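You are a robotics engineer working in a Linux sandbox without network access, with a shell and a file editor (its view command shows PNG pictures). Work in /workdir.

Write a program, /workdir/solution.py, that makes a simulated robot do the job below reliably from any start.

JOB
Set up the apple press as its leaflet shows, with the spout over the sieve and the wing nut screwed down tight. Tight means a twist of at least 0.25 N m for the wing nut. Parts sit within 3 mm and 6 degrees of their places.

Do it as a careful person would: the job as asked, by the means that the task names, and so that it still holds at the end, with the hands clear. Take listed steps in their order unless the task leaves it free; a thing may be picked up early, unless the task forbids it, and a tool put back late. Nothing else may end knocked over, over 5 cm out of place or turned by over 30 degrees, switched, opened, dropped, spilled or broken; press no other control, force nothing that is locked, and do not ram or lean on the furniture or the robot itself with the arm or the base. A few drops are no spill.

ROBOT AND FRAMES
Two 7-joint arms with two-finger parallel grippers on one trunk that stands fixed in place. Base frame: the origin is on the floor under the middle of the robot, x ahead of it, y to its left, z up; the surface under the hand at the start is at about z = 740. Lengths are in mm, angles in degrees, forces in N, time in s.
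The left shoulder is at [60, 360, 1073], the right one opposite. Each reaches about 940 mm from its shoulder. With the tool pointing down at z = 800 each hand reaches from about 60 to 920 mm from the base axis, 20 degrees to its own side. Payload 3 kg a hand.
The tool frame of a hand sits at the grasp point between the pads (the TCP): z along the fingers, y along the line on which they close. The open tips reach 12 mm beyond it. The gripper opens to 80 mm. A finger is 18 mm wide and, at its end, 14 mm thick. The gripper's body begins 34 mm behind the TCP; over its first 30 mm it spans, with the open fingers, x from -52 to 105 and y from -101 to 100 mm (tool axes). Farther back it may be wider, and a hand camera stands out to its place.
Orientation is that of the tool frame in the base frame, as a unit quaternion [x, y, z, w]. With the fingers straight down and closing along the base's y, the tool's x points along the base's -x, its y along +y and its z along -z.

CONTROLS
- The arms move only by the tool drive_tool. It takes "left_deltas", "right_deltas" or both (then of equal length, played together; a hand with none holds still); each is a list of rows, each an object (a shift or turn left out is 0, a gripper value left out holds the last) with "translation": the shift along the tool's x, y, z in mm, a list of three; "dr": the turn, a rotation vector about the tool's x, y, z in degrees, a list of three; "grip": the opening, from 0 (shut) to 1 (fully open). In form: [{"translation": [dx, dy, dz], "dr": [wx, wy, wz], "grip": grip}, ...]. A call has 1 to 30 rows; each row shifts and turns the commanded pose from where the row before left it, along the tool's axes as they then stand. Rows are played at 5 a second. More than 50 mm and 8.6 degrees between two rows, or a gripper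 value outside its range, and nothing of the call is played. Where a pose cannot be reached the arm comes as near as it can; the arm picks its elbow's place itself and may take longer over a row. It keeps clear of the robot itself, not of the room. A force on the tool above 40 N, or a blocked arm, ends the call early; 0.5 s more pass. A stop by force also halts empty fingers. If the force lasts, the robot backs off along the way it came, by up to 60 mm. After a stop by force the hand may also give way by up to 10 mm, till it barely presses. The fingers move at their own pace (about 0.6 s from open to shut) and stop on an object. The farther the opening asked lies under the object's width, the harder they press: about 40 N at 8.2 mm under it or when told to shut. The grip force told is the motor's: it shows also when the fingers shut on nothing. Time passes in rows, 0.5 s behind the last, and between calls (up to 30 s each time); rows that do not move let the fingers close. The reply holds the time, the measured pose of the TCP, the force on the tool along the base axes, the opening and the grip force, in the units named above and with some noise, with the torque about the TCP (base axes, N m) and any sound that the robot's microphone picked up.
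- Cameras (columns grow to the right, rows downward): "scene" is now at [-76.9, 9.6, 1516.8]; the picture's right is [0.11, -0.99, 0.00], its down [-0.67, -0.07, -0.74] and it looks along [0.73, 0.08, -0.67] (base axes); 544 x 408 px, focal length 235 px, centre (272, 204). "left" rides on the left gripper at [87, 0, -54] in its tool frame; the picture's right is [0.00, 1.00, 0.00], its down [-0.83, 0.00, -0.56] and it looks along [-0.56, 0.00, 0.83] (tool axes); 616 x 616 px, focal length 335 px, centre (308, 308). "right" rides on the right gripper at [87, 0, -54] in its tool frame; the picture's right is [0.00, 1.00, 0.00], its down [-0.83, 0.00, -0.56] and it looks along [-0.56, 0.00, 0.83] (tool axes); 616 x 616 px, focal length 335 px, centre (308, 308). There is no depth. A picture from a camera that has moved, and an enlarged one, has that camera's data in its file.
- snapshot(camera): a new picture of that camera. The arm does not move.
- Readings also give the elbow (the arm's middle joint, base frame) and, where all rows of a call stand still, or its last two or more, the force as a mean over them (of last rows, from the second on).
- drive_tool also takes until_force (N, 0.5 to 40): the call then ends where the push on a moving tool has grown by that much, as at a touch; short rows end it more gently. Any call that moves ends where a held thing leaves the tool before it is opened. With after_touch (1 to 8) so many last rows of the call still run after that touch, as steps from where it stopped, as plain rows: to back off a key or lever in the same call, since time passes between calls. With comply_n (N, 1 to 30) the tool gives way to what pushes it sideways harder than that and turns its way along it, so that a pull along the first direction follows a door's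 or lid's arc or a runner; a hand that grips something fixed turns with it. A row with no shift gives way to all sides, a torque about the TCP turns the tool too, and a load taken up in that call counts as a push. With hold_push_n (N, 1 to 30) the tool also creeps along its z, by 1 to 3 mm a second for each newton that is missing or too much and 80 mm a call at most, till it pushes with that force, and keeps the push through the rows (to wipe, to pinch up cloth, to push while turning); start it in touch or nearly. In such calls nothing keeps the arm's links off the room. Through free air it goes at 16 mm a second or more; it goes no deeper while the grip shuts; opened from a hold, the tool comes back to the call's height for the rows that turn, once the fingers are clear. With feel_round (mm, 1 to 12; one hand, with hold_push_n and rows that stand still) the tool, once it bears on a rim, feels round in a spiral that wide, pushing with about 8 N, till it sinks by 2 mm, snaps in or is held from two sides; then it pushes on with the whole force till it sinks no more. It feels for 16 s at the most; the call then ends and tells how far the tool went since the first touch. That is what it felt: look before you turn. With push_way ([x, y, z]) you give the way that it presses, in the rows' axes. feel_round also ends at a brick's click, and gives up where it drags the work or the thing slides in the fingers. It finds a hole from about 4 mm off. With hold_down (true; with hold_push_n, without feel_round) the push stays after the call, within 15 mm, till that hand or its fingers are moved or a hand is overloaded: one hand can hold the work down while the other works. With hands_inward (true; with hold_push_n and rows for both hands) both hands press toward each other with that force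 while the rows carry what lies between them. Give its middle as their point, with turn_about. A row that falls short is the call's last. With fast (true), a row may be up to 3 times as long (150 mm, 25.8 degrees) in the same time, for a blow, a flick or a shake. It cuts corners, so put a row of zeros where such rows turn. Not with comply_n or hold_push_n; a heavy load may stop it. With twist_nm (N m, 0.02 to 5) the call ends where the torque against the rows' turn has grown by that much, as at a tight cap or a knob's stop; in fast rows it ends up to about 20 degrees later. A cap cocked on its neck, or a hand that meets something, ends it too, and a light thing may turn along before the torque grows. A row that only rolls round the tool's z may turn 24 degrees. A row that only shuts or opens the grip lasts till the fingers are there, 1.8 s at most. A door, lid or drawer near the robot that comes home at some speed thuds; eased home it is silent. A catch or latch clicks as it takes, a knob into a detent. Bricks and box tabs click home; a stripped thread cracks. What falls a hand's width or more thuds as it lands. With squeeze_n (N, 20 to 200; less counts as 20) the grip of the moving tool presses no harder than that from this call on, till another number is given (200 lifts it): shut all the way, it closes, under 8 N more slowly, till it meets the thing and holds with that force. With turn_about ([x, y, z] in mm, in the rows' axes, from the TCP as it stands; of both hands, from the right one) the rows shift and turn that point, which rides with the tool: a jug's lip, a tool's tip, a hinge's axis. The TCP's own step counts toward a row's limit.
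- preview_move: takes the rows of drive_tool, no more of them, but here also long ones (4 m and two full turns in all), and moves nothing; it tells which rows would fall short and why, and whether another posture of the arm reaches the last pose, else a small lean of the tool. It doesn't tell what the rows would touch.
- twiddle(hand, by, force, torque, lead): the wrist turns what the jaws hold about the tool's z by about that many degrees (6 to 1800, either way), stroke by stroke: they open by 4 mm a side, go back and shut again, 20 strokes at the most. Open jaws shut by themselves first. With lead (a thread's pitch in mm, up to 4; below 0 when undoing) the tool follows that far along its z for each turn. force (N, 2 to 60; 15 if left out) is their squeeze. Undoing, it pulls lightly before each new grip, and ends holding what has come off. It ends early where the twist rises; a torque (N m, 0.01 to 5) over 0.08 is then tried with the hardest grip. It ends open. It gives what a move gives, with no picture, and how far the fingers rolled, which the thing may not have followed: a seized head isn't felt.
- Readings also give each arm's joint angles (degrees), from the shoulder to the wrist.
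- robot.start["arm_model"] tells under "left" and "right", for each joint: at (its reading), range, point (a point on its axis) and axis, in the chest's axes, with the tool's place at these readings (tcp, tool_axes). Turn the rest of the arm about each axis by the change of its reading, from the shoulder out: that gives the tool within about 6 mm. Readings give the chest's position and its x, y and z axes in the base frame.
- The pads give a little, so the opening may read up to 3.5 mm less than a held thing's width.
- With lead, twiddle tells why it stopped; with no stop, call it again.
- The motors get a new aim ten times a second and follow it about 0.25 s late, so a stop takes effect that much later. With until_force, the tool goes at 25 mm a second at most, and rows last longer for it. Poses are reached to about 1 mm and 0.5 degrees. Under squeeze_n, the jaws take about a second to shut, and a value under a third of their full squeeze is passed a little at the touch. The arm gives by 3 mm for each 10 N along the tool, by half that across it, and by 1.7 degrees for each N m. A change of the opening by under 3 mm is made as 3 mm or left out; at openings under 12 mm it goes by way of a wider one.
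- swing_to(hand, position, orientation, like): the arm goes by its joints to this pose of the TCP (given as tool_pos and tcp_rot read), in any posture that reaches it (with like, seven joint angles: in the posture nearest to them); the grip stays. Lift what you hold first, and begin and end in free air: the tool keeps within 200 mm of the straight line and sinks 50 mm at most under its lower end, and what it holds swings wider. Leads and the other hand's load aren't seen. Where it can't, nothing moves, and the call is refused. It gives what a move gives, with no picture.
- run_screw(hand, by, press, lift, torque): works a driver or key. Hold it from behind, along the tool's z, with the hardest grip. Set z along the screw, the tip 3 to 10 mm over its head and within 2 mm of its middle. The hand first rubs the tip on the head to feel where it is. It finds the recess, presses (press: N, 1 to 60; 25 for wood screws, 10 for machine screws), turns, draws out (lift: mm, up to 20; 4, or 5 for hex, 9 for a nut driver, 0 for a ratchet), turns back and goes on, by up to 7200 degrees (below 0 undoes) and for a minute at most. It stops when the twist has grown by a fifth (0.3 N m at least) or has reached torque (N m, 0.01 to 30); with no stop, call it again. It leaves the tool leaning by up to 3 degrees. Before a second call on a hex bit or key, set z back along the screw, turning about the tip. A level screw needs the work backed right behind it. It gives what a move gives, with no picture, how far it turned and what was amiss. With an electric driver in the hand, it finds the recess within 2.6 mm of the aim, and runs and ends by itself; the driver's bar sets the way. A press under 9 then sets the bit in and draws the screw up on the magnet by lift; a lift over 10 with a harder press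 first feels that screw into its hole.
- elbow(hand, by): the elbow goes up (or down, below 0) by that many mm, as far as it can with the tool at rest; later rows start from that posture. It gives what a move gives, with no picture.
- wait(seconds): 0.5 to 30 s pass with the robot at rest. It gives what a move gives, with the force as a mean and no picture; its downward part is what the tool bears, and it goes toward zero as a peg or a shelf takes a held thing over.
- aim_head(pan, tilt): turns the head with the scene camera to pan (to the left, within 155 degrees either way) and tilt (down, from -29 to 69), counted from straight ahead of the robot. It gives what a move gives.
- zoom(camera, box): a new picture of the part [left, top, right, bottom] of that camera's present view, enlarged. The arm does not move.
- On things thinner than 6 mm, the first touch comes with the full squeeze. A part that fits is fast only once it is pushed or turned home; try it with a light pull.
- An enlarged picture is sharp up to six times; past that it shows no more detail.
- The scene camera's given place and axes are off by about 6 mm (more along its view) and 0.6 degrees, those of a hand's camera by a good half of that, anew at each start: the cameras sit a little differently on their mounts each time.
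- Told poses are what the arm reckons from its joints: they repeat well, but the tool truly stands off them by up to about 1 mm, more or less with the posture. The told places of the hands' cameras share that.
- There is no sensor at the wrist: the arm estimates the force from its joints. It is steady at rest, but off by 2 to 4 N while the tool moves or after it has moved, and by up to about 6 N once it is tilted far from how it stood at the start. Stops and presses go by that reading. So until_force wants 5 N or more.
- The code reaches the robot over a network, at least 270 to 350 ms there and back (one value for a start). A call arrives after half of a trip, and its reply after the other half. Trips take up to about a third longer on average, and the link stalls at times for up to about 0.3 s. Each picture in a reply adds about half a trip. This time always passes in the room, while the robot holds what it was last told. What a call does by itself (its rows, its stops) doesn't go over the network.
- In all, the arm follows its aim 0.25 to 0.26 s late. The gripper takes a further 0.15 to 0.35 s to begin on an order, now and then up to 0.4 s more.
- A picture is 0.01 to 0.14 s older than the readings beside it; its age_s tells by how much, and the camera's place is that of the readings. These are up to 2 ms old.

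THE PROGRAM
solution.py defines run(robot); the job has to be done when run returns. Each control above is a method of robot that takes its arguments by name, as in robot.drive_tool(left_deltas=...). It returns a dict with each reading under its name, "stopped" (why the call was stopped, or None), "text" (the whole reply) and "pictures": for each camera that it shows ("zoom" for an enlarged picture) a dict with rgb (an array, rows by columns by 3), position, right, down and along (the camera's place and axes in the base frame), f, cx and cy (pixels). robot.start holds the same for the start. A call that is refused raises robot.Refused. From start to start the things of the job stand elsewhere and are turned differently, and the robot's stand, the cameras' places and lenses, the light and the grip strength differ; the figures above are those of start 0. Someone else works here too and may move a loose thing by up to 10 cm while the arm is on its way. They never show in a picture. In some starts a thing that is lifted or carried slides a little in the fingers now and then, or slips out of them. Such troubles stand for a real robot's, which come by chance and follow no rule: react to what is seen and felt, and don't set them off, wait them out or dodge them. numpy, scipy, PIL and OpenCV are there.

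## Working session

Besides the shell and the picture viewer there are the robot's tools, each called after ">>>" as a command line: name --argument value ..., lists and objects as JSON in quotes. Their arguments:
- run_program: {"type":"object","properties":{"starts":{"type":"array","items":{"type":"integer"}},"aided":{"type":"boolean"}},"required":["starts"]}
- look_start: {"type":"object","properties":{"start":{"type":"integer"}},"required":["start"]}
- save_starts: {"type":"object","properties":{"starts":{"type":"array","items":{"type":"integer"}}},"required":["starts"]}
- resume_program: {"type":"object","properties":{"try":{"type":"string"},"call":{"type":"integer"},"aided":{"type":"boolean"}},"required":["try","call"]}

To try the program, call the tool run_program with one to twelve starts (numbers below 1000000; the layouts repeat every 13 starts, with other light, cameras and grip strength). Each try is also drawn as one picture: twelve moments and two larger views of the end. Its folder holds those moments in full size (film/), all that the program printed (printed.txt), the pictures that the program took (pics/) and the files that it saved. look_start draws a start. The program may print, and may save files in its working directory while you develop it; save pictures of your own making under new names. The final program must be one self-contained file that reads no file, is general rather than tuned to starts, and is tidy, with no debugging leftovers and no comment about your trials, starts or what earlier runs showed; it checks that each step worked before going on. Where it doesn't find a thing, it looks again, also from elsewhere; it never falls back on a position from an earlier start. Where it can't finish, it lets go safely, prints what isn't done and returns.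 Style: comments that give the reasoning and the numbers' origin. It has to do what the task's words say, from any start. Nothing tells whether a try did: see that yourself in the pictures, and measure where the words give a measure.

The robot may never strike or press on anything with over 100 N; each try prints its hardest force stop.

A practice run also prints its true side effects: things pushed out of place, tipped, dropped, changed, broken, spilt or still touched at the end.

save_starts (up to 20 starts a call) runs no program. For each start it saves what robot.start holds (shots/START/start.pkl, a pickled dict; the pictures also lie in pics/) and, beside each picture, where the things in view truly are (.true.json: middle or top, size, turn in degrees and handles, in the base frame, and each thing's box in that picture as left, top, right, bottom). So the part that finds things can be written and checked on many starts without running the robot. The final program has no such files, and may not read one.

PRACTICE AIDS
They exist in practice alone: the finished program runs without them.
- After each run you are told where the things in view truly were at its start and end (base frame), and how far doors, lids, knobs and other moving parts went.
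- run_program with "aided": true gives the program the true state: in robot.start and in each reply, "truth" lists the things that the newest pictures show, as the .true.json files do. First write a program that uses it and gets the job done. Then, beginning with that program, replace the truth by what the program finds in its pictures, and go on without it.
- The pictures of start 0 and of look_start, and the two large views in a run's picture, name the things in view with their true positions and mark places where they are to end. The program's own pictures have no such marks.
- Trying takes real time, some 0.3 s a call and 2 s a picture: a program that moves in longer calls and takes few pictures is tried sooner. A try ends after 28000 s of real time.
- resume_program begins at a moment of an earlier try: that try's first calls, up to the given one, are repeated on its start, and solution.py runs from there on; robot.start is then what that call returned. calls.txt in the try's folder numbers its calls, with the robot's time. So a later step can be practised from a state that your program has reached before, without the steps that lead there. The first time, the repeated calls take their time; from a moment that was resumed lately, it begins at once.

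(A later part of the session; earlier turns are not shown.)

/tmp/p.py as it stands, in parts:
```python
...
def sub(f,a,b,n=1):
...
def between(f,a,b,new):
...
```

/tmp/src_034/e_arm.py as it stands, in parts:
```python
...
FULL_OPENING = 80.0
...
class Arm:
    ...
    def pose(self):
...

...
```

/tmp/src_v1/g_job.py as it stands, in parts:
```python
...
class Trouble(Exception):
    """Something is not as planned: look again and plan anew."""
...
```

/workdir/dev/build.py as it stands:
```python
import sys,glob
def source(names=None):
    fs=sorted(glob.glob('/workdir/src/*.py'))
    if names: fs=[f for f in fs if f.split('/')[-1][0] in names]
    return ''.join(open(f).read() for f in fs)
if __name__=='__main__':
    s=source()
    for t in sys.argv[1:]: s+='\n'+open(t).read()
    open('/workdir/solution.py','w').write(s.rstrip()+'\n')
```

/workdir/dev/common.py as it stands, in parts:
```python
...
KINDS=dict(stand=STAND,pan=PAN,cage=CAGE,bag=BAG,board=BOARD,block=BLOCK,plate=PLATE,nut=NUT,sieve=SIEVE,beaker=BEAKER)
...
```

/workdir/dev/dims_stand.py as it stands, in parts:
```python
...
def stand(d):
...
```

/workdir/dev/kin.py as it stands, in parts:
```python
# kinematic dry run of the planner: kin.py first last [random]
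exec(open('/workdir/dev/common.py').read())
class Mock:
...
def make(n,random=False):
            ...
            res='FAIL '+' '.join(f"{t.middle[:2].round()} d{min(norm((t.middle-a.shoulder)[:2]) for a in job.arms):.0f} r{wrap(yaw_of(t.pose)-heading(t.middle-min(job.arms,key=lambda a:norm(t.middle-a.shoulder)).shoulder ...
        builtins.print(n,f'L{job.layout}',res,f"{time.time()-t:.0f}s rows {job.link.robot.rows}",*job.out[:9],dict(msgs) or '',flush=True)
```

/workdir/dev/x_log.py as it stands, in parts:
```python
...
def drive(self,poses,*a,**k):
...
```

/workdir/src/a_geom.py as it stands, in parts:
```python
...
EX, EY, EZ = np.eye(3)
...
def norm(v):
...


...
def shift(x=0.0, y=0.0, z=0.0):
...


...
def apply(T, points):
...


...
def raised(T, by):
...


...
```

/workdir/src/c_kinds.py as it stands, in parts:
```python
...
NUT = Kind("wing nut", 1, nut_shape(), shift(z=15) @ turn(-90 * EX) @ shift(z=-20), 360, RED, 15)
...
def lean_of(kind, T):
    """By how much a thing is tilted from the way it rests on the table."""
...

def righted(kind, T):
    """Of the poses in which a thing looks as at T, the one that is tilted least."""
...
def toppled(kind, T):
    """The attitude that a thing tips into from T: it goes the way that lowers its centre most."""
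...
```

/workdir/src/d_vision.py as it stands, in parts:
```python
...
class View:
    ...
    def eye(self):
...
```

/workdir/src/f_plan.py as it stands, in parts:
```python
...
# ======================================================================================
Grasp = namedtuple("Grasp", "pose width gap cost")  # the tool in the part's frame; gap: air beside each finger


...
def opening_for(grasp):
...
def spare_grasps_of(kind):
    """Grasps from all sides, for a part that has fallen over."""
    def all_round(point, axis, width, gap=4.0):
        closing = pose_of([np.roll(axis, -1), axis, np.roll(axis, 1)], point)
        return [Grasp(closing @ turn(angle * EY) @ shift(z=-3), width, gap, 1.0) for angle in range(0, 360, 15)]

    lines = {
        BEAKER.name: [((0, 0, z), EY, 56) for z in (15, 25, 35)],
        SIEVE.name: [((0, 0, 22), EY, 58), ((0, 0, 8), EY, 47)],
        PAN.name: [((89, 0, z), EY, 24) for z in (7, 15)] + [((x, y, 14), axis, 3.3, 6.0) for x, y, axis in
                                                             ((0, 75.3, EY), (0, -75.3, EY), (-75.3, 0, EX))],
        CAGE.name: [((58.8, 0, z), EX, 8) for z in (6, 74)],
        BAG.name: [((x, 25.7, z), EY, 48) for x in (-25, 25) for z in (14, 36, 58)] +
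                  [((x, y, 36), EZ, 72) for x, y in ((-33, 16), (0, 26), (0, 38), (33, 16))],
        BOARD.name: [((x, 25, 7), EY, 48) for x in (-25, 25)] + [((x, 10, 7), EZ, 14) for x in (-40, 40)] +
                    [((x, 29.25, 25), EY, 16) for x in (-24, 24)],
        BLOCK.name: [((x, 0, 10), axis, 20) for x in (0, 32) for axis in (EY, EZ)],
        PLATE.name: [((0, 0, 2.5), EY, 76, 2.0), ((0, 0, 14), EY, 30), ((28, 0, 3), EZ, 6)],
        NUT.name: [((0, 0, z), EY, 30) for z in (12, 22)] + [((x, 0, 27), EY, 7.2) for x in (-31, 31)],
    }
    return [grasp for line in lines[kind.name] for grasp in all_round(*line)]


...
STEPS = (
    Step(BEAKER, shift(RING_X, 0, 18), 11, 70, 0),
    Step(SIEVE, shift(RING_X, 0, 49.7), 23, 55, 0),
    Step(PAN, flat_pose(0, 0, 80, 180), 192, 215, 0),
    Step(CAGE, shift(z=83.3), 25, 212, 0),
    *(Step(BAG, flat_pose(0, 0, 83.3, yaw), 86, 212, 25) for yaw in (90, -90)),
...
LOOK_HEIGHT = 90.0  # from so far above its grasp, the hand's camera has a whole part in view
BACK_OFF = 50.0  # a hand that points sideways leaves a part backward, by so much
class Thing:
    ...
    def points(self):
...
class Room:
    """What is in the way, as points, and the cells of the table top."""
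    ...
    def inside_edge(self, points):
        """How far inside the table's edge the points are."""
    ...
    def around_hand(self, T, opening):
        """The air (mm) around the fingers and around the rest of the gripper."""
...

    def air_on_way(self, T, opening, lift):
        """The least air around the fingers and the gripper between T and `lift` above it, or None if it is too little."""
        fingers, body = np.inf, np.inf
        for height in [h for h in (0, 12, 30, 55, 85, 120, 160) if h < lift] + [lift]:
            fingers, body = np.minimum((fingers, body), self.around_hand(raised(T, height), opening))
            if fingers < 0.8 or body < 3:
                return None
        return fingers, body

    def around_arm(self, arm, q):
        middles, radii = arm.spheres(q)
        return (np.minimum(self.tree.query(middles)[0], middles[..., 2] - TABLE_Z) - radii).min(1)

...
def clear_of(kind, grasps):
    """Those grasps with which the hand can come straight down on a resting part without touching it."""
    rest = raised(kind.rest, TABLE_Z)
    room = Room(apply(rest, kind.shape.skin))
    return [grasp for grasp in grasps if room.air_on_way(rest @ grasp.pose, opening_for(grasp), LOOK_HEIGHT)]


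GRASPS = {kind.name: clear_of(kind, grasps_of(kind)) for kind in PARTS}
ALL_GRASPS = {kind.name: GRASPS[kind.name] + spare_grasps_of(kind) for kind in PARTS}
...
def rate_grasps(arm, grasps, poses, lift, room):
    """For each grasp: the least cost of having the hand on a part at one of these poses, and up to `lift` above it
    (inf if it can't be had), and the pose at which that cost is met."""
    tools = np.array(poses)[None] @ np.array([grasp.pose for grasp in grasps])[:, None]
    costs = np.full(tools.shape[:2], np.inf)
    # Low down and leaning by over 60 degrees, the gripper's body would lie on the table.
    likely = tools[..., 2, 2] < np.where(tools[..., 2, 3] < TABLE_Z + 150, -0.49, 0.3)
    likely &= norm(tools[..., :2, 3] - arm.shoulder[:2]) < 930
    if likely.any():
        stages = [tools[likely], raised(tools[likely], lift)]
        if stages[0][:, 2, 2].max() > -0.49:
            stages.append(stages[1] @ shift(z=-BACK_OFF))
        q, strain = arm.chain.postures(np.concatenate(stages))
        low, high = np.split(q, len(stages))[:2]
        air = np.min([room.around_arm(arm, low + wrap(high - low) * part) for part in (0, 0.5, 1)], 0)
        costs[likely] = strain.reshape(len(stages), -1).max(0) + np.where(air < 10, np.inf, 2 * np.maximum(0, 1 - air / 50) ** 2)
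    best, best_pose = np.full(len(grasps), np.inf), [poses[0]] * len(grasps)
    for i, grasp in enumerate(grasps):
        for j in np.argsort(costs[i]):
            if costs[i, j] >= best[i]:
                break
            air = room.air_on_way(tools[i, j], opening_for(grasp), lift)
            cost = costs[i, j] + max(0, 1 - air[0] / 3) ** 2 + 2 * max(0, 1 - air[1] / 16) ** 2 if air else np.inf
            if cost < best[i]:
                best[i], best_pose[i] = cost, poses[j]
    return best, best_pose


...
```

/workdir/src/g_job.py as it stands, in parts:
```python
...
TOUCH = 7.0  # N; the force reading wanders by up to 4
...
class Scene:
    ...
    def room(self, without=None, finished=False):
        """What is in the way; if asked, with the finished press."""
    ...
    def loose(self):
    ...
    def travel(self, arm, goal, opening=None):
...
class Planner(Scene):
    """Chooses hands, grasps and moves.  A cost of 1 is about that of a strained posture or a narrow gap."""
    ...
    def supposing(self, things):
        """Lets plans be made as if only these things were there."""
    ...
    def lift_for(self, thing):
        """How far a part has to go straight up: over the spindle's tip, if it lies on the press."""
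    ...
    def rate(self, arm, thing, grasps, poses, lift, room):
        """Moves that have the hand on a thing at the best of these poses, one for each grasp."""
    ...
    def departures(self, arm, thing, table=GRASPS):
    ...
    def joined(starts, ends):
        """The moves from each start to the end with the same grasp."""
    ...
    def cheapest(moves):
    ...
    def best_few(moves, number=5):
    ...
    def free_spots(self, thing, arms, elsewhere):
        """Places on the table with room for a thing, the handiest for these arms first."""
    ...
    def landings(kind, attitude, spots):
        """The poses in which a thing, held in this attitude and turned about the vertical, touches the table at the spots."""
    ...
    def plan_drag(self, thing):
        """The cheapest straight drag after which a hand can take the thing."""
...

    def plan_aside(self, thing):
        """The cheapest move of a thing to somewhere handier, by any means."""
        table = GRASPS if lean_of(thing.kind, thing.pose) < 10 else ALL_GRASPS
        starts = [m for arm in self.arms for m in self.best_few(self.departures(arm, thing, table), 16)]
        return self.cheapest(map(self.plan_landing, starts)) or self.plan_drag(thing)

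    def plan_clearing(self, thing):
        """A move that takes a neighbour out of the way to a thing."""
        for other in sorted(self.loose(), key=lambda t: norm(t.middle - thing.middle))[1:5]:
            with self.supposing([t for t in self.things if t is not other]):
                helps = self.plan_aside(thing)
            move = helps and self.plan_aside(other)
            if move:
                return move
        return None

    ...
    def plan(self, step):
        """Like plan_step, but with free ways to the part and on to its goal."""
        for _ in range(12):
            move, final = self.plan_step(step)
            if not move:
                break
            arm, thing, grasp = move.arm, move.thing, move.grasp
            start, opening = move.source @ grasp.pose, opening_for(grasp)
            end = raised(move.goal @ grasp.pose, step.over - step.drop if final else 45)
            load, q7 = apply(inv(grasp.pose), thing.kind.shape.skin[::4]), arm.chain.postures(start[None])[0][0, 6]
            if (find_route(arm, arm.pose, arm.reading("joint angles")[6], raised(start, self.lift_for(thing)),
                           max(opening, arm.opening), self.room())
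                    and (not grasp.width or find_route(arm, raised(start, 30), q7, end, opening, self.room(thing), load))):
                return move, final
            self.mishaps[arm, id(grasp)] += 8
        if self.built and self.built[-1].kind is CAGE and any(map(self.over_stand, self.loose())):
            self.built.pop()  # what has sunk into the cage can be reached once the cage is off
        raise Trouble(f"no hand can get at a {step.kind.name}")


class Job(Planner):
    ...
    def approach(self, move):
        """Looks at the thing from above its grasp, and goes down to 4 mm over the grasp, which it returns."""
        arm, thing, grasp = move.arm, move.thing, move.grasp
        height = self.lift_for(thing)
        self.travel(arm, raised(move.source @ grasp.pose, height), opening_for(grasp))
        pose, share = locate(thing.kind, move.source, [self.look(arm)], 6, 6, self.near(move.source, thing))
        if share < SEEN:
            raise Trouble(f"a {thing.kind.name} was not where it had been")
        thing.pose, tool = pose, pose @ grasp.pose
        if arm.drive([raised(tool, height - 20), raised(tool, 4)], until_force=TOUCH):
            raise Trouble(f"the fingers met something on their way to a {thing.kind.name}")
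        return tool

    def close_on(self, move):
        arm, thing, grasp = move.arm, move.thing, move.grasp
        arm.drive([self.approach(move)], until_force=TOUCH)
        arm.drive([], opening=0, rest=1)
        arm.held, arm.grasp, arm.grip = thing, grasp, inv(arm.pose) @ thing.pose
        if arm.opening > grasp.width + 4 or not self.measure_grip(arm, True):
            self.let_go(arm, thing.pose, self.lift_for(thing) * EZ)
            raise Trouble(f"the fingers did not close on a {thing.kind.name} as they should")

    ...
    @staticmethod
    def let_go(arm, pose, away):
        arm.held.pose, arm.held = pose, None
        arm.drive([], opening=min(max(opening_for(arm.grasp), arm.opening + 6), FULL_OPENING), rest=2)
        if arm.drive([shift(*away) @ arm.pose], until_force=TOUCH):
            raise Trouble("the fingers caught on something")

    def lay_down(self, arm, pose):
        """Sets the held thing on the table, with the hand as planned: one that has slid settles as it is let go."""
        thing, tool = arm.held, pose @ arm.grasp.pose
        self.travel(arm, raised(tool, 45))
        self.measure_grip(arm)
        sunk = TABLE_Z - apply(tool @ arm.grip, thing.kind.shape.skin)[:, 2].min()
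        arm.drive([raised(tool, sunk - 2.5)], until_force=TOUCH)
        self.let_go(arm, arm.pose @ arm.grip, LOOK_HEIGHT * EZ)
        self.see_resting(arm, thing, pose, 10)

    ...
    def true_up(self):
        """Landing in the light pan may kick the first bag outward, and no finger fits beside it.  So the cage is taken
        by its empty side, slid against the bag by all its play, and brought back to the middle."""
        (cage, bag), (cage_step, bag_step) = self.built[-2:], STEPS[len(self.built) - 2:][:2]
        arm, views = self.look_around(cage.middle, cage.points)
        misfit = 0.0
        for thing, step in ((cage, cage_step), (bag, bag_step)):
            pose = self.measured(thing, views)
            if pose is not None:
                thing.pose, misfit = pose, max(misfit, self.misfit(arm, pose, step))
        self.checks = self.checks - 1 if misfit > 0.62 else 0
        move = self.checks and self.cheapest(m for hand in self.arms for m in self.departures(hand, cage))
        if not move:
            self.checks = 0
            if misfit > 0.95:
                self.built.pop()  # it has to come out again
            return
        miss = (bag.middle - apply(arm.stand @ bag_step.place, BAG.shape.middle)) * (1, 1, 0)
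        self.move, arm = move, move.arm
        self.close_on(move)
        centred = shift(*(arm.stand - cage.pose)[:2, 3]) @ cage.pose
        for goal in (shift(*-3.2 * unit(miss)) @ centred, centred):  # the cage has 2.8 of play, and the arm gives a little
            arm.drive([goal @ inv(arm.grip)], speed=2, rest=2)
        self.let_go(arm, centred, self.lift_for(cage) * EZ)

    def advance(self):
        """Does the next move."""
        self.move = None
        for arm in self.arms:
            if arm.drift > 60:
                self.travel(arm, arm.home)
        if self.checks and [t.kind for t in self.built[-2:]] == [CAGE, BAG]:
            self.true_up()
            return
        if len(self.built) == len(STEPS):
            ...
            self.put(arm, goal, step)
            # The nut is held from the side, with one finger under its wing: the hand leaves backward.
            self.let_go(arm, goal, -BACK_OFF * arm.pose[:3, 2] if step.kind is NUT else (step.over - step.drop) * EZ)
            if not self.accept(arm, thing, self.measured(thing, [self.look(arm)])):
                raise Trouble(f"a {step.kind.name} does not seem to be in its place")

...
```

```bash
cd /workdir && cat > dev/kinfall.py <<'EOF'
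# kinfall.py count kinds...
__name__='x'; exec(open('/workdir/dev/kin.py').read())
for name in sys.argv[2:]:
    kind=KINDS[name]; k=[s.kind for s in STEPS].index(kind); tally=Counter()
    for n in range(int(sys.argv[1])):
        job=make(n); rng=np.random.default_rng(n+100*k)
        for s in STEPS[:k]:
            t=[t for t in job.loose() if t.kind is s.kind][0]; t.pose=job.stand.pose@s.place; job.built.append(t)
        thing=[t for t in job.loose() if t.kind is kind][0]; tree=cKDTree(job.room(thing).points[:,:2]); a,b=thing.middle,job.stand.middle; room=job.room()
        for _ in range(300):
            R=np.eye(4); R[:3,:3]=Rotation.random(random_state=rng).as_matrix(); T=righted(kind,toppled(kind,toppled(kind,R)))
            if lean_of(kind,T)<22: continue
            spot=(a+(b-a)*rng.uniform(0,.7))[:2]+rng.normal(0,50,2)
            thing.pose=job.landings(kind,T,[spot])[rng.integers(12)]
            if tree.query(thing.points[::5,:2])[0].min()>12 and room.inside_edge(thing.points[::9]).min()>0: break
        else: print(name,n,'none'); continue
        job.plan_fetch=lambda:None
        first=f"{lean_of(kind,thing.pose):.0f} y{thing.pose[2,1]:.1f} d{min(norm((thing.middle-a.shoulder)[:2]) for a in job.arms):.0f}"; res='many'; t=time.time()
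        for _ in range(7):
            try: job.advance()
            except Trouble as e: res='FAIL '+str(e); break
            if thing in job.built: res='ok'; break
        tally[res]+=1; print(name,n,first,res,f'{time.time()-t:.0f}s',*[o for o in job.out if 'trueup' not in o],flush=True)
EOF
export OMP_NUM_THREADS=1; timeout 560 python3 dev/kinfall.py 10 bag board > /tmp/a0 2>&1 & timeout 560 python3 dev/kinfall.py 6 beaker sieve pan cage > /tmp/a1 2>&1; wait; cat /tmp/a0 /tmp/a1 | cut -c1-200
```

```text
bag 0 90 y-1.0 d566 ok 7s aside-bag@5:l5.0/3.5
bag 1 90 y-1.0 d480 ok 8s aside-bag@5:l4.6/3.5
bag 2 90 y1.0 d692 ok 13s aside-bag@4:l5.2/3.2 aside-bag@5:l22.7/1.0 ->90 aside-bag@5:l5.6/3.5
bag 3 180 y-0.0 d507 ok 17s aside-bag@5:r18.9/1.0 ->90 aside-bag@5:r6.1/3.5
bag 4 90 y-1.0 d608 ok 7s aside-bag@5:r5.4/3.5
bag 5 90 y-1.0 d547 ok 6s aside-bag@5:l5.0/3.5
bag 6 90 y-1.0 d632 FAIL no hand can get at a pulp bag 28s
bag 7 90 y1.0 d585 FAIL no hand can get at a pulp bag 27s aside-bag@5:l20.8/1.0(6s) ->90
bag 8 90 y1.0 d554 ok 12s aside-bag@5:l21.5/1.0(7s) ->90 aside-bag@5:l5.0/3.5
bag 9 90 y-1.0 d496 ok 5s aside-bag@5:l5.0/3.5
board 0 90 y-1.0 d662 ok 10s aside-board@6:r2.0/0.5 aside-board@7:r7.0/1.0 ->0
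board 1 140 y0.6 d520 FAIL no hand can get at a half-moon board 5s
board 2 90 y1.0 d634 FAIL the left hand has no free way 3s
board 3 140 y0.6 d610 FAIL no hand can get at a half-moon board 2s
board 4 91 y1.0 d673 FAIL no hand can get at a half-moon board 2s
board 5 134 y-0.7 d643 FAIL no hand can get at a half-moon board 3s
board 6 139 y0.7 d649 FAIL no hand can get at a half-moon board 3s
board 7 133 y-0.7 d673 FAIL no hand can get at a half-moon board 2s
board 8 141 y0.6 d633 FAIL no hand can get at a half-moon board 3s
board 9 134 y-0.7 d791 FAIL no hand can get at a half-moon board 3s
beaker 0 90 y0.6 d509 ok 17s aside-beaker@0:l3.4/1.0(13s)
beaker 1 90 y-1.0 d721 ok 8s aside-beaker@0:l7.6/1.0 ->1
beaker 2 179 y-0.0 d467 ok 18s aside-beaker@0:r20.8/1.0(10s) ->90 aside-beaker@0:r4.3/1.0(6s) ->1
beaker 3 180 y-0.0 d439 ok 16s aside-beaker@0:l21.1/1.0(8s) ->90 aside-beaker@0:l4.2/1.0(6s) ->1
beaker 4 90 y0.6 d543 ok 13s aside-beaker@0:l5.0/1.0(11s) ->0
beaker 5 90 y0.5 d440 ok 1s
sieve 0 72 y-0.6 d573 ok 3s
sieve 1 179 y0.0 d490 FAIL no hand can get at a sieve 3s
sieve 2 73 y1.0 d508 ok 7s aside-sieve@1:r7.7/1.0 ->1 aside-sieve@1:r0.3/0.0
sieve 3 179 y0.0 d477 FAIL no hand can get at a sieve 5s
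sieve 4 72 y-0.7 d669 ok 3s aside-sieve@1:l4.6/1.0 ->1
sieve 5 73 y-0.7 d500 ok 1s
pan 0 179 y0.0 d688 ok 5s aside-pan@2:l8.9/1.0 ->1
pan 1 179 y-0.0 d574 ok 4s aside-pan@2:l8.7/1.0 ->1
pan 2 179 y-0.0 d698 ok 15s aside-pan@2:l20.3/1.0 ->90 aside-pan@2:l3.9/1.0(7s) ->1
pan 3 90 y-0.7 d637 FAIL no hand can get at a drip pan 1s
pan 4 90 y-0.7 d774 FAIL no hand can get at a drip pan 1s
pan 5 90 y0.8 d612 FAIL no hand can get at a drip pan 1s
cage 0 90 y-0.3 d722 FAIL no hand can get at a cage 3s
cage 1 90 y0.0 d806 FAIL no hand can get at a cage 2s
cage 2 90 y-0.8 d763 FAIL no hand can get at a cage 3s
cage 3 90 y0.3 d741 FAIL no hand can get at a cage 3s
cage 4 90 y-0.8 d692 FAIL no hand can get at a cage 3s
cage 5 90 y0.8 d632 FAIL no hand can get at a cage 4s
```

```bash
cd /workdir && cat > /tmp/e.py <<'EOF'
import sys; sys.path.insert(0,'/workdir/dev')
from p import *
G='src/g_job.py'; F='src/f_plan.py'
sub(F,'''Grasp = namedtuple("Grasp", "pose width gap cost")  # the tool in the part's frame; gap: air beside each finger
''','''# `pose` is the tool's in the part's frame, `gap` the air beside each open finger.  The hand comes straight down,
# but for the last `back`, which it goes along its fingers.
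Grasp = namedtuple("Grasp", "pose width gap cost back", defaults=[0.0])


def backed(T, back, lift=0.0):
    return raised(T @ shift(z=-back), lift)
''')
sub(F,"width, gap, 1.0) for angle in range(0, 360, 15)]","width, gap, 1.0, 30.0) for angle in range(0, 360, 15)]")
sub(F,"[((0, 0, 22), EY, 58), ((0, 0, 8), EY, 47)]","[((0, 0, 22), EY, 58), ((0, 0, 3), EY, 47)]")
sub(F,'''[((x, 10, 7), EZ, 14) for x in (-40, 40)] +
                    [((x, 29.25, 25), EY, 16) for x in (-24, 24)],''','''[((x, y, 7), EZ, 14) for x, y in ((-44, 10), (0, 48), (44, 10))] +
                    [((x, 29.25, 25), EY, 16) for x in (-24, 24)] + [((0, y, 26), EX, 68) for y in (24, 34.5)],''')
between(F,'    def air_on_way','    def around_arm','''    def air_on_way(self, T, grasp, lift):
        """The least air around the fingers and the gripper on the way to this grasp at T from `lift` above,
        or None if it is too little."""
        way = [backed(T, back) for back in np.arange(0, grasp.back, 10)]
        way += [backed(T, grasp.back, height) for height in [h for h in (0, 12, 30, 55, 85, 120, 160) if h < lift] + [lift]]
        fingers, body = np.inf, np.inf
        for pose in way:
            fingers, body = np.minimum((fingers, body), self.around_hand(pose, opening_for(grasp)))
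            if fingers < 0.8 or body < 3:
                return None
        return fingers, body

''')
sub(F,"room.air_on_way(rest @ grasp.pose, opening_for(grasp), LOOK_HEIGHT)","room.air_on_way(rest @ grasp.pose, grasp, LOOK_HEIGHT)")
sub(F,"room.air_on_way(tools[i, j], opening_for(grasp), lift)","room.air_on_way(tools[i, j], grasp, lift)")
sub(F,'''    tools = np.array(poses)[None] @ np.array([grasp.pose for grasp in grasps])[:, None]
''','''    tools = np.array(poses)[None] @ np.array([grasp.pose for grasp in grasps])[:, None]
    above = raised(tools @ np.array([shift(z=-grasp.back) for grasp in grasps])[:, None], lift)
''')
sub(F,"stages = [tools[likely], raised(tools[likely], lift)]","stages = [tools[likely], above[likely]]")
sub(G,"raised(start, self.lift_for(thing)),","backed(start, grasp.back, self.lift_for(thing)),")
sub(G,"self.travel(arm, raised(move.source @ grasp.pose, height), opening_for(grasp))","self.travel(arm, backed(move.source @ grasp.pose, grasp.back, height), opening_for(grasp))")
sub(G,'''        if arm.drive([raised(tool, height - 20), raised(tool, 4)], until_force=TOUCH):
''','''        last = [backed(tool, grasp.back), backed(tool, 4)] if grasp.back else [raised(tool, 4)]
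        if arm.drive([backed(tool, grasp.back, height - 20), *last], until_force=TOUCH):
''')
sub(G,"goes down to 4 mm over the grasp, which it returns","goes on to 4 mm short of the grasp, which it returns")
between(G,'    def let_go','    def lay_down','''    def let_go(arm, pose, lift, back=0.0):
        """Opens the fingers, and leaves the thing at this pose: along the fingers, then upward."""
        arm.held.pose, arm.held, back = pose, None, back or arm.grasp.back
        arm.drive([], opening=min(max(opening_for(arm.grasp), arm.opening + 6), FULL_OPENING), rest=2)
        if arm.drive([backed(arm.pose, back, height) for height in (0, lift)], until_force=TOUCH):
            raise Trouble("the fingers caught on something")

''')
sub(G,"self.lift_for(thing) * EZ)","self.lift_for(thing))"); sub(G,"self.lift_for(cage) * EZ)","self.lift_for(cage))"); sub(G,"LOOK_HEIGHT * EZ)","LOOK_HEIGHT)",2)
sub(G,'''            # The nut is held from the side, with one finger under its wing: the hand leaves backward.
            self.let_go(arm, goal, -BACK_OFF * arm.pose[:3, 2] if step.kind is NUT else (step.over - step.drop) * EZ)
''','''            if step.kind is NUT:  # it is held from the side, with one finger under its wing
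                self.let_go(arm, goal, 0, BACK_OFF)
            else:
                self.let_go(arm, goal, step.over - step.drop)
''')
between(G,'    def plan_aside','    def plan_clearing','''    def handiest_starts(self, thing):
        table = GRASPS if lean_of(thing.kind, thing.pose) < 10 else ALL_GRASPS
        return [m for arm in self.arms for m in self.best_few(self.departures(arm, thing, table), 16)]

    def plan_turning(self, start):
        """The move on from this start that leaves a fallen thing lying as it does, but so that it can be righted."""
        arm, thing, room = start.arm, start.thing, self.room(start.thing)
        ends = [self.rate(arm, thing, [start.grasp], [pose], LOOK_HEIGHT, room)[0]
                for pose in self.landings(thing.kind, start.source, self.free_spots(thing, [arm], False)[:1])]
        for move in self.best_few(self.joined([start] * len(ends), ends), 12):
            moved = Thing(thing.kind, move.goal)
            with self.supposing([moved if t is thing else t for t in self.things]):
                if any(map(self.plan_landing, self.handiest_starts(moved))):
                    return move
        return None

    def plan_aside(self, thing):
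        """The cheapest move of a thing to somewhere handier, by any means."""
        starts = self.handiest_starts(thing)
        move = self.cheapest(map(self.plan_landing, starts))
        if not move and starts and lean_of(thing.kind, thing.pose) > 25:
            move = self.plan_turning(self.cheapest(starts))
        return move or self.plan_drag(thing)

''')
EOF
python3 /tmp/e.py; export OMP_NUM_THREADS=1; timeout 570 python3 dev/kinfall.py 10 board bag > /tmp/a0 2>&1 & timeout 570 python3 dev/kinfall.py 6 sieve cage nut plate block > /tmp/a1 2>&1; wait; cat /tmp/a0 /tmp/a1 | cut -c1-200
```

```text
board 0 90 y-1.0 d662 ok 14s aside-board@6:r2.0/0.5 aside-board@7:r4.2/1.0 ->1
board 1 140 y0.6 d520 FAIL no hand can get at a half-moon board 6s
board 2 90 y1.0 d634 FAIL the left hand has no free way 4s
board 3 140 y0.6 d610 FAIL no hand can get at a half-moon board 3s
board 4 91 y1.0 d673 ok 7s aside-board@7:r5.9/1.0 ->1
board 5 134 y-0.7 d643 FAIL no hand can get at a half-moon board 3s
board 6 139 y0.7 d649 FAIL no hand can get at a half-moon board 4s
board 7 133 y-0.7 d673 FAIL no hand can get at a half-moon board 3s
board 8 141 y0.6 d633 FAIL no hand can get at a half-moon board 4s
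board 9 134 y-0.7 d791 FAIL no hand can get at a half-moon board 3s
bag 0 90 y-1.0 d566 ok 7s aside-bag@5:l5.0/3.5
bag 1 90 y-1.0 d480 ok 7s aside-bag@5:l4.6/3.5
bag 2 90 y1.0 d692 ok 13s aside-bag@4:l5.2/3.2 aside-bag@5:l22.8/1.0 ->90 aside-bag@5:l5.6/3.5
bag 3 180 y-0.0 d507 ok 16s aside-bag@5:r18.9/1.0 ->90 aside-bag@5:r6.1/3.5
bag 4 90 y-1.0 d608 ok 6s aside-bag@5:r5.4/3.5
bag 5 90 y-1.0 d547 ok 6s aside-bag@5:l5.0/3.5
bag 6 90 y-1.0 d632 ok 18s aside-bag@5:l1.0/1.0(11s) ->90 aside-bag@5:l4.7/3.5
bag 7 90 y1.0 d585 ok 21s aside-bag@5:l20.8/1.0 ->90 aside-bag@5:l1.0/1.0(9s) ->90 aside-bag@5:l5.2/3.5
bag 8 90 y1.0 d554 ok 13s aside-bag@5:l21.7/1.0(7s) ->90 aside-bag@5:l5.0/3.5
bag 9 90 y-1.0 d496 ok 5s aside-bag@5:l5.0/3.5
sieve 0 72 y-0.6 d573 ok 3s
sieve 1 179 y0.0 d490 ok 7s aside-sieve@1:l19.1/1.0 ->73
sieve 2 73 y1.0 d508 ok 8s aside-sieve@1:l5.0/1.0(6s) ->0
sieve 3 179 y0.0 d477 ok 9s aside-sieve@1:r18.9/1.0 ->73
sieve 4 72 y-0.7 d669 ok 4s aside-sieve@1:l4.2/1.0 ->1
sieve 5 73 y-0.7 d500 ok 1s
cage 0 90 y-0.3 d722 ok 5s aside-cage@3:r2.7/1.0 ->0
cage 1 90 y0.0 d806 ok 4s aside-cage@3:r2.2/1.0
cage 2 90 y-0.8 d763 ok 6s aside-cage@3:l1.7/1.0 ->0
cage 3 90 y0.3 d741 ok 4s aside-cage@3:r2.8/1.0 ->0
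cage 4 90 y-0.8 d692 ok 5s aside-cage@3:r1.6/1.0
cage 5 90 y0.8 d632 ok 8s aside-cage@3:l1.8/1.0
nut 0 89 y-0.0 d500 FAIL no hand can get at a wing nut 69s
nut 1 48 y-0.7 d558 FAIL no hand can get at a wing nut 2s
nut 2 48 y-0.7 d534 FAIL no hand can get at a wing nut 2s
nut 3 90 y-0.0 d477 FAIL no hand can get at a wing nut 61s
nut 4 48 y-0.7 d563 FAIL no hand can get at a wing nut 3s
nut 5 47 y-0.7 d490 FAIL no hand can get at a wing nut 2s
plate 0 180 y-0.0 d618 FAIL no hand can get at a pressure plate 41s
plate 1 179 y0.0 d608 FAIL no hand can get at a pressure plate 47s
plate 2 180 y-0.0 d566 FAIL no hand can get at a pressure plate 46s
plate 3 180 y-0.0 d506 FAIL no hand can get at a pressure plate 46s
plate 4 179 y0.0 d531 FAIL no hand can get at a pressure plate 54s
plate 5 179 y0.0 d511 FAIL no hand can get at a pressure plate 31s
block 0 89 y0.0 d505 ok 3s
block 1 89 y0.0 d531 ok 7s
block 2 89 y-0.0 d704 ok 6s
block 3 89 y0.0 d604 ok 10s aside-block@11:r2.6/1.0 ->0
block 4 89 y-0.0 d606 ok 15s aside-block@10:l0.6/0.0 aside-block@11:r2.4/1.0 ->0
block 5 90 y-0.0 d524 ok 6s
```

```bash
cd /workdir && cat > dev/why.py <<'EOF'
# why.py kind: for each steady attitude, the grasps that are free of the thing and the table (no arm)
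exec(open('/workdir/dev/common.py').read())
for name in sys.argv[1:]:
    kind=KINDS[name]; rng=np.random.default_rng(0); A={}
    for _ in range(80):
        R=np.eye(4); R[:3,:3]=Rotation.random(random_state=rng).as_matrix(); T=righted(kind,toppled(kind,toppled(kind,R)))
        key=(round(lean_of(kind,T)/8)*8,)+(() if kind.period<90 else tuple((np.abs(T[2,:3])*(1,np.sign(T[2,1]),np.sign(T[2,2]))*2).round()/2+0.))
        A.setdefault(key,[T,0])[1]+=1
    for key,(T,n) in sorted(A.items()):
        if n<3: continue
        P=Planner.landings(kind,T,[(600,0)])[0]; room=Room(apply(P,kind.shape.skin)); ok=[]
        for i,g in enumerate(ALL_GRASPS[kind.name]):
            X=P@g.pose
            if X[2,2]<-0.49 and room.air_on_way(X,g,90): ok.append(f"{g.width:g}{'s' if g.back else ''}@{apply(g.pose,(0,0,3)).round().astype(int).tolist()}:{np.degrees(np.arccos(-X[2,2]))*np.sign(X[2,0]):.0f}".replace(' ',''))
        print(name,key[0],T[2,:3],n,len(ok),*ok[::1+len(ok)//9])
EOF
OMP_NUM_THREADS=1 python3 dev/why.py board nut plate | cut -c1-330
```

```text
board 0 [ 0.   -0.01  1.  ] 37 64 16@[-24,29,29]:-30 16@[-24,29,27]:-15 16@[0,29,26]:1 16@[0,29,27]:15 16@[24,29,28]:25 16@[24,29,29]:35 68@[0,29,29]:44 16s@[-24,29,25]:-1
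board 88 [-0.07 -1.   -0.  ] 11 14 14s@[-44,10,7]:-41 14s@[-44,10,7]:-11 14s@[-44,10,7]:19 14s@[44,10,7]:-11 14s@[44,10,7]:19 14s@[44,10,7]:49 68s@[0,24,26]:-16
board 88 [-0.    1.   -0.03] 5 6 14s@[0,48,7]:-2 68s@[0,24,26]:2 68s@[0,24,26]:17 68s@[0,34,26]:-13 68s@[0,34,26]:2 68s@[0,34,26]:17
board 128 [-0.01 -0.75 -0.67] 4 0
board 136 [ 0.   -0.74 -0.67] 7 0
board 144 [ 0.    0.64 -0.77] 7 0
board 176 [-0.    0.04 -1.  ] 6 10 48s@[-25,25,7]:-3 48s@[-25,25,7]:30 48s@[-25,25,7]:60 48s@[25,25,7]:-3 48s@[25,25,7]:-30
nut 8 [ 0.18 -0.98 -0.  ] 42 12 27@[31,0,27]:-20 27@[31,0,27]:11 27@[31,0,27]:35 27@[31,0,27]:-25 27@[31,0,27]:6 27@[31,0,27]:25
nut 16 [-0.21 -0.98  0.  ] 14 12 27@[-31,0,27]:-27 27@[-31,0,27]:5 27@[-31,0,27]:24 27@[-31,0,27]:-19 27@[-31,0,27]:12 27@[-31,0,27]:37
nut 48 [-0.01 -0.68 -0.73] 4 0
nut 88 [ 0.02 -0.01  1.  ] 18 19 30s@[0,0,12]:-16 30s@[0,0,22]:-31 30s@[0,0,22]:14 7.2s@[-31,0,27]:-16 7.2s@[31,0,27]:-31 7.2s@[31,0,27]:14 7.2s@[31,0,27]:59
plate 0 [ 0.02 -0.02  1.  ] 43 7 30@[0,0,21]:-29 30@[0,0,20]:-14 30@[0,0,18]:1 30@[0,0,20]:16 30@[0,0,21]:26 30@[0,0,21]:36 30@[0,0,22]:46
plate 176 [-0.01 -0.02 -1.  ] 37 6 76s@[0,0,2]:-1 76s@[0,0,2]:14 76s@[0,0,2]:29 76s@[0,0,2]:44 76s@[0,0,2]:-31 76s@[0,0,2]:-16
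```

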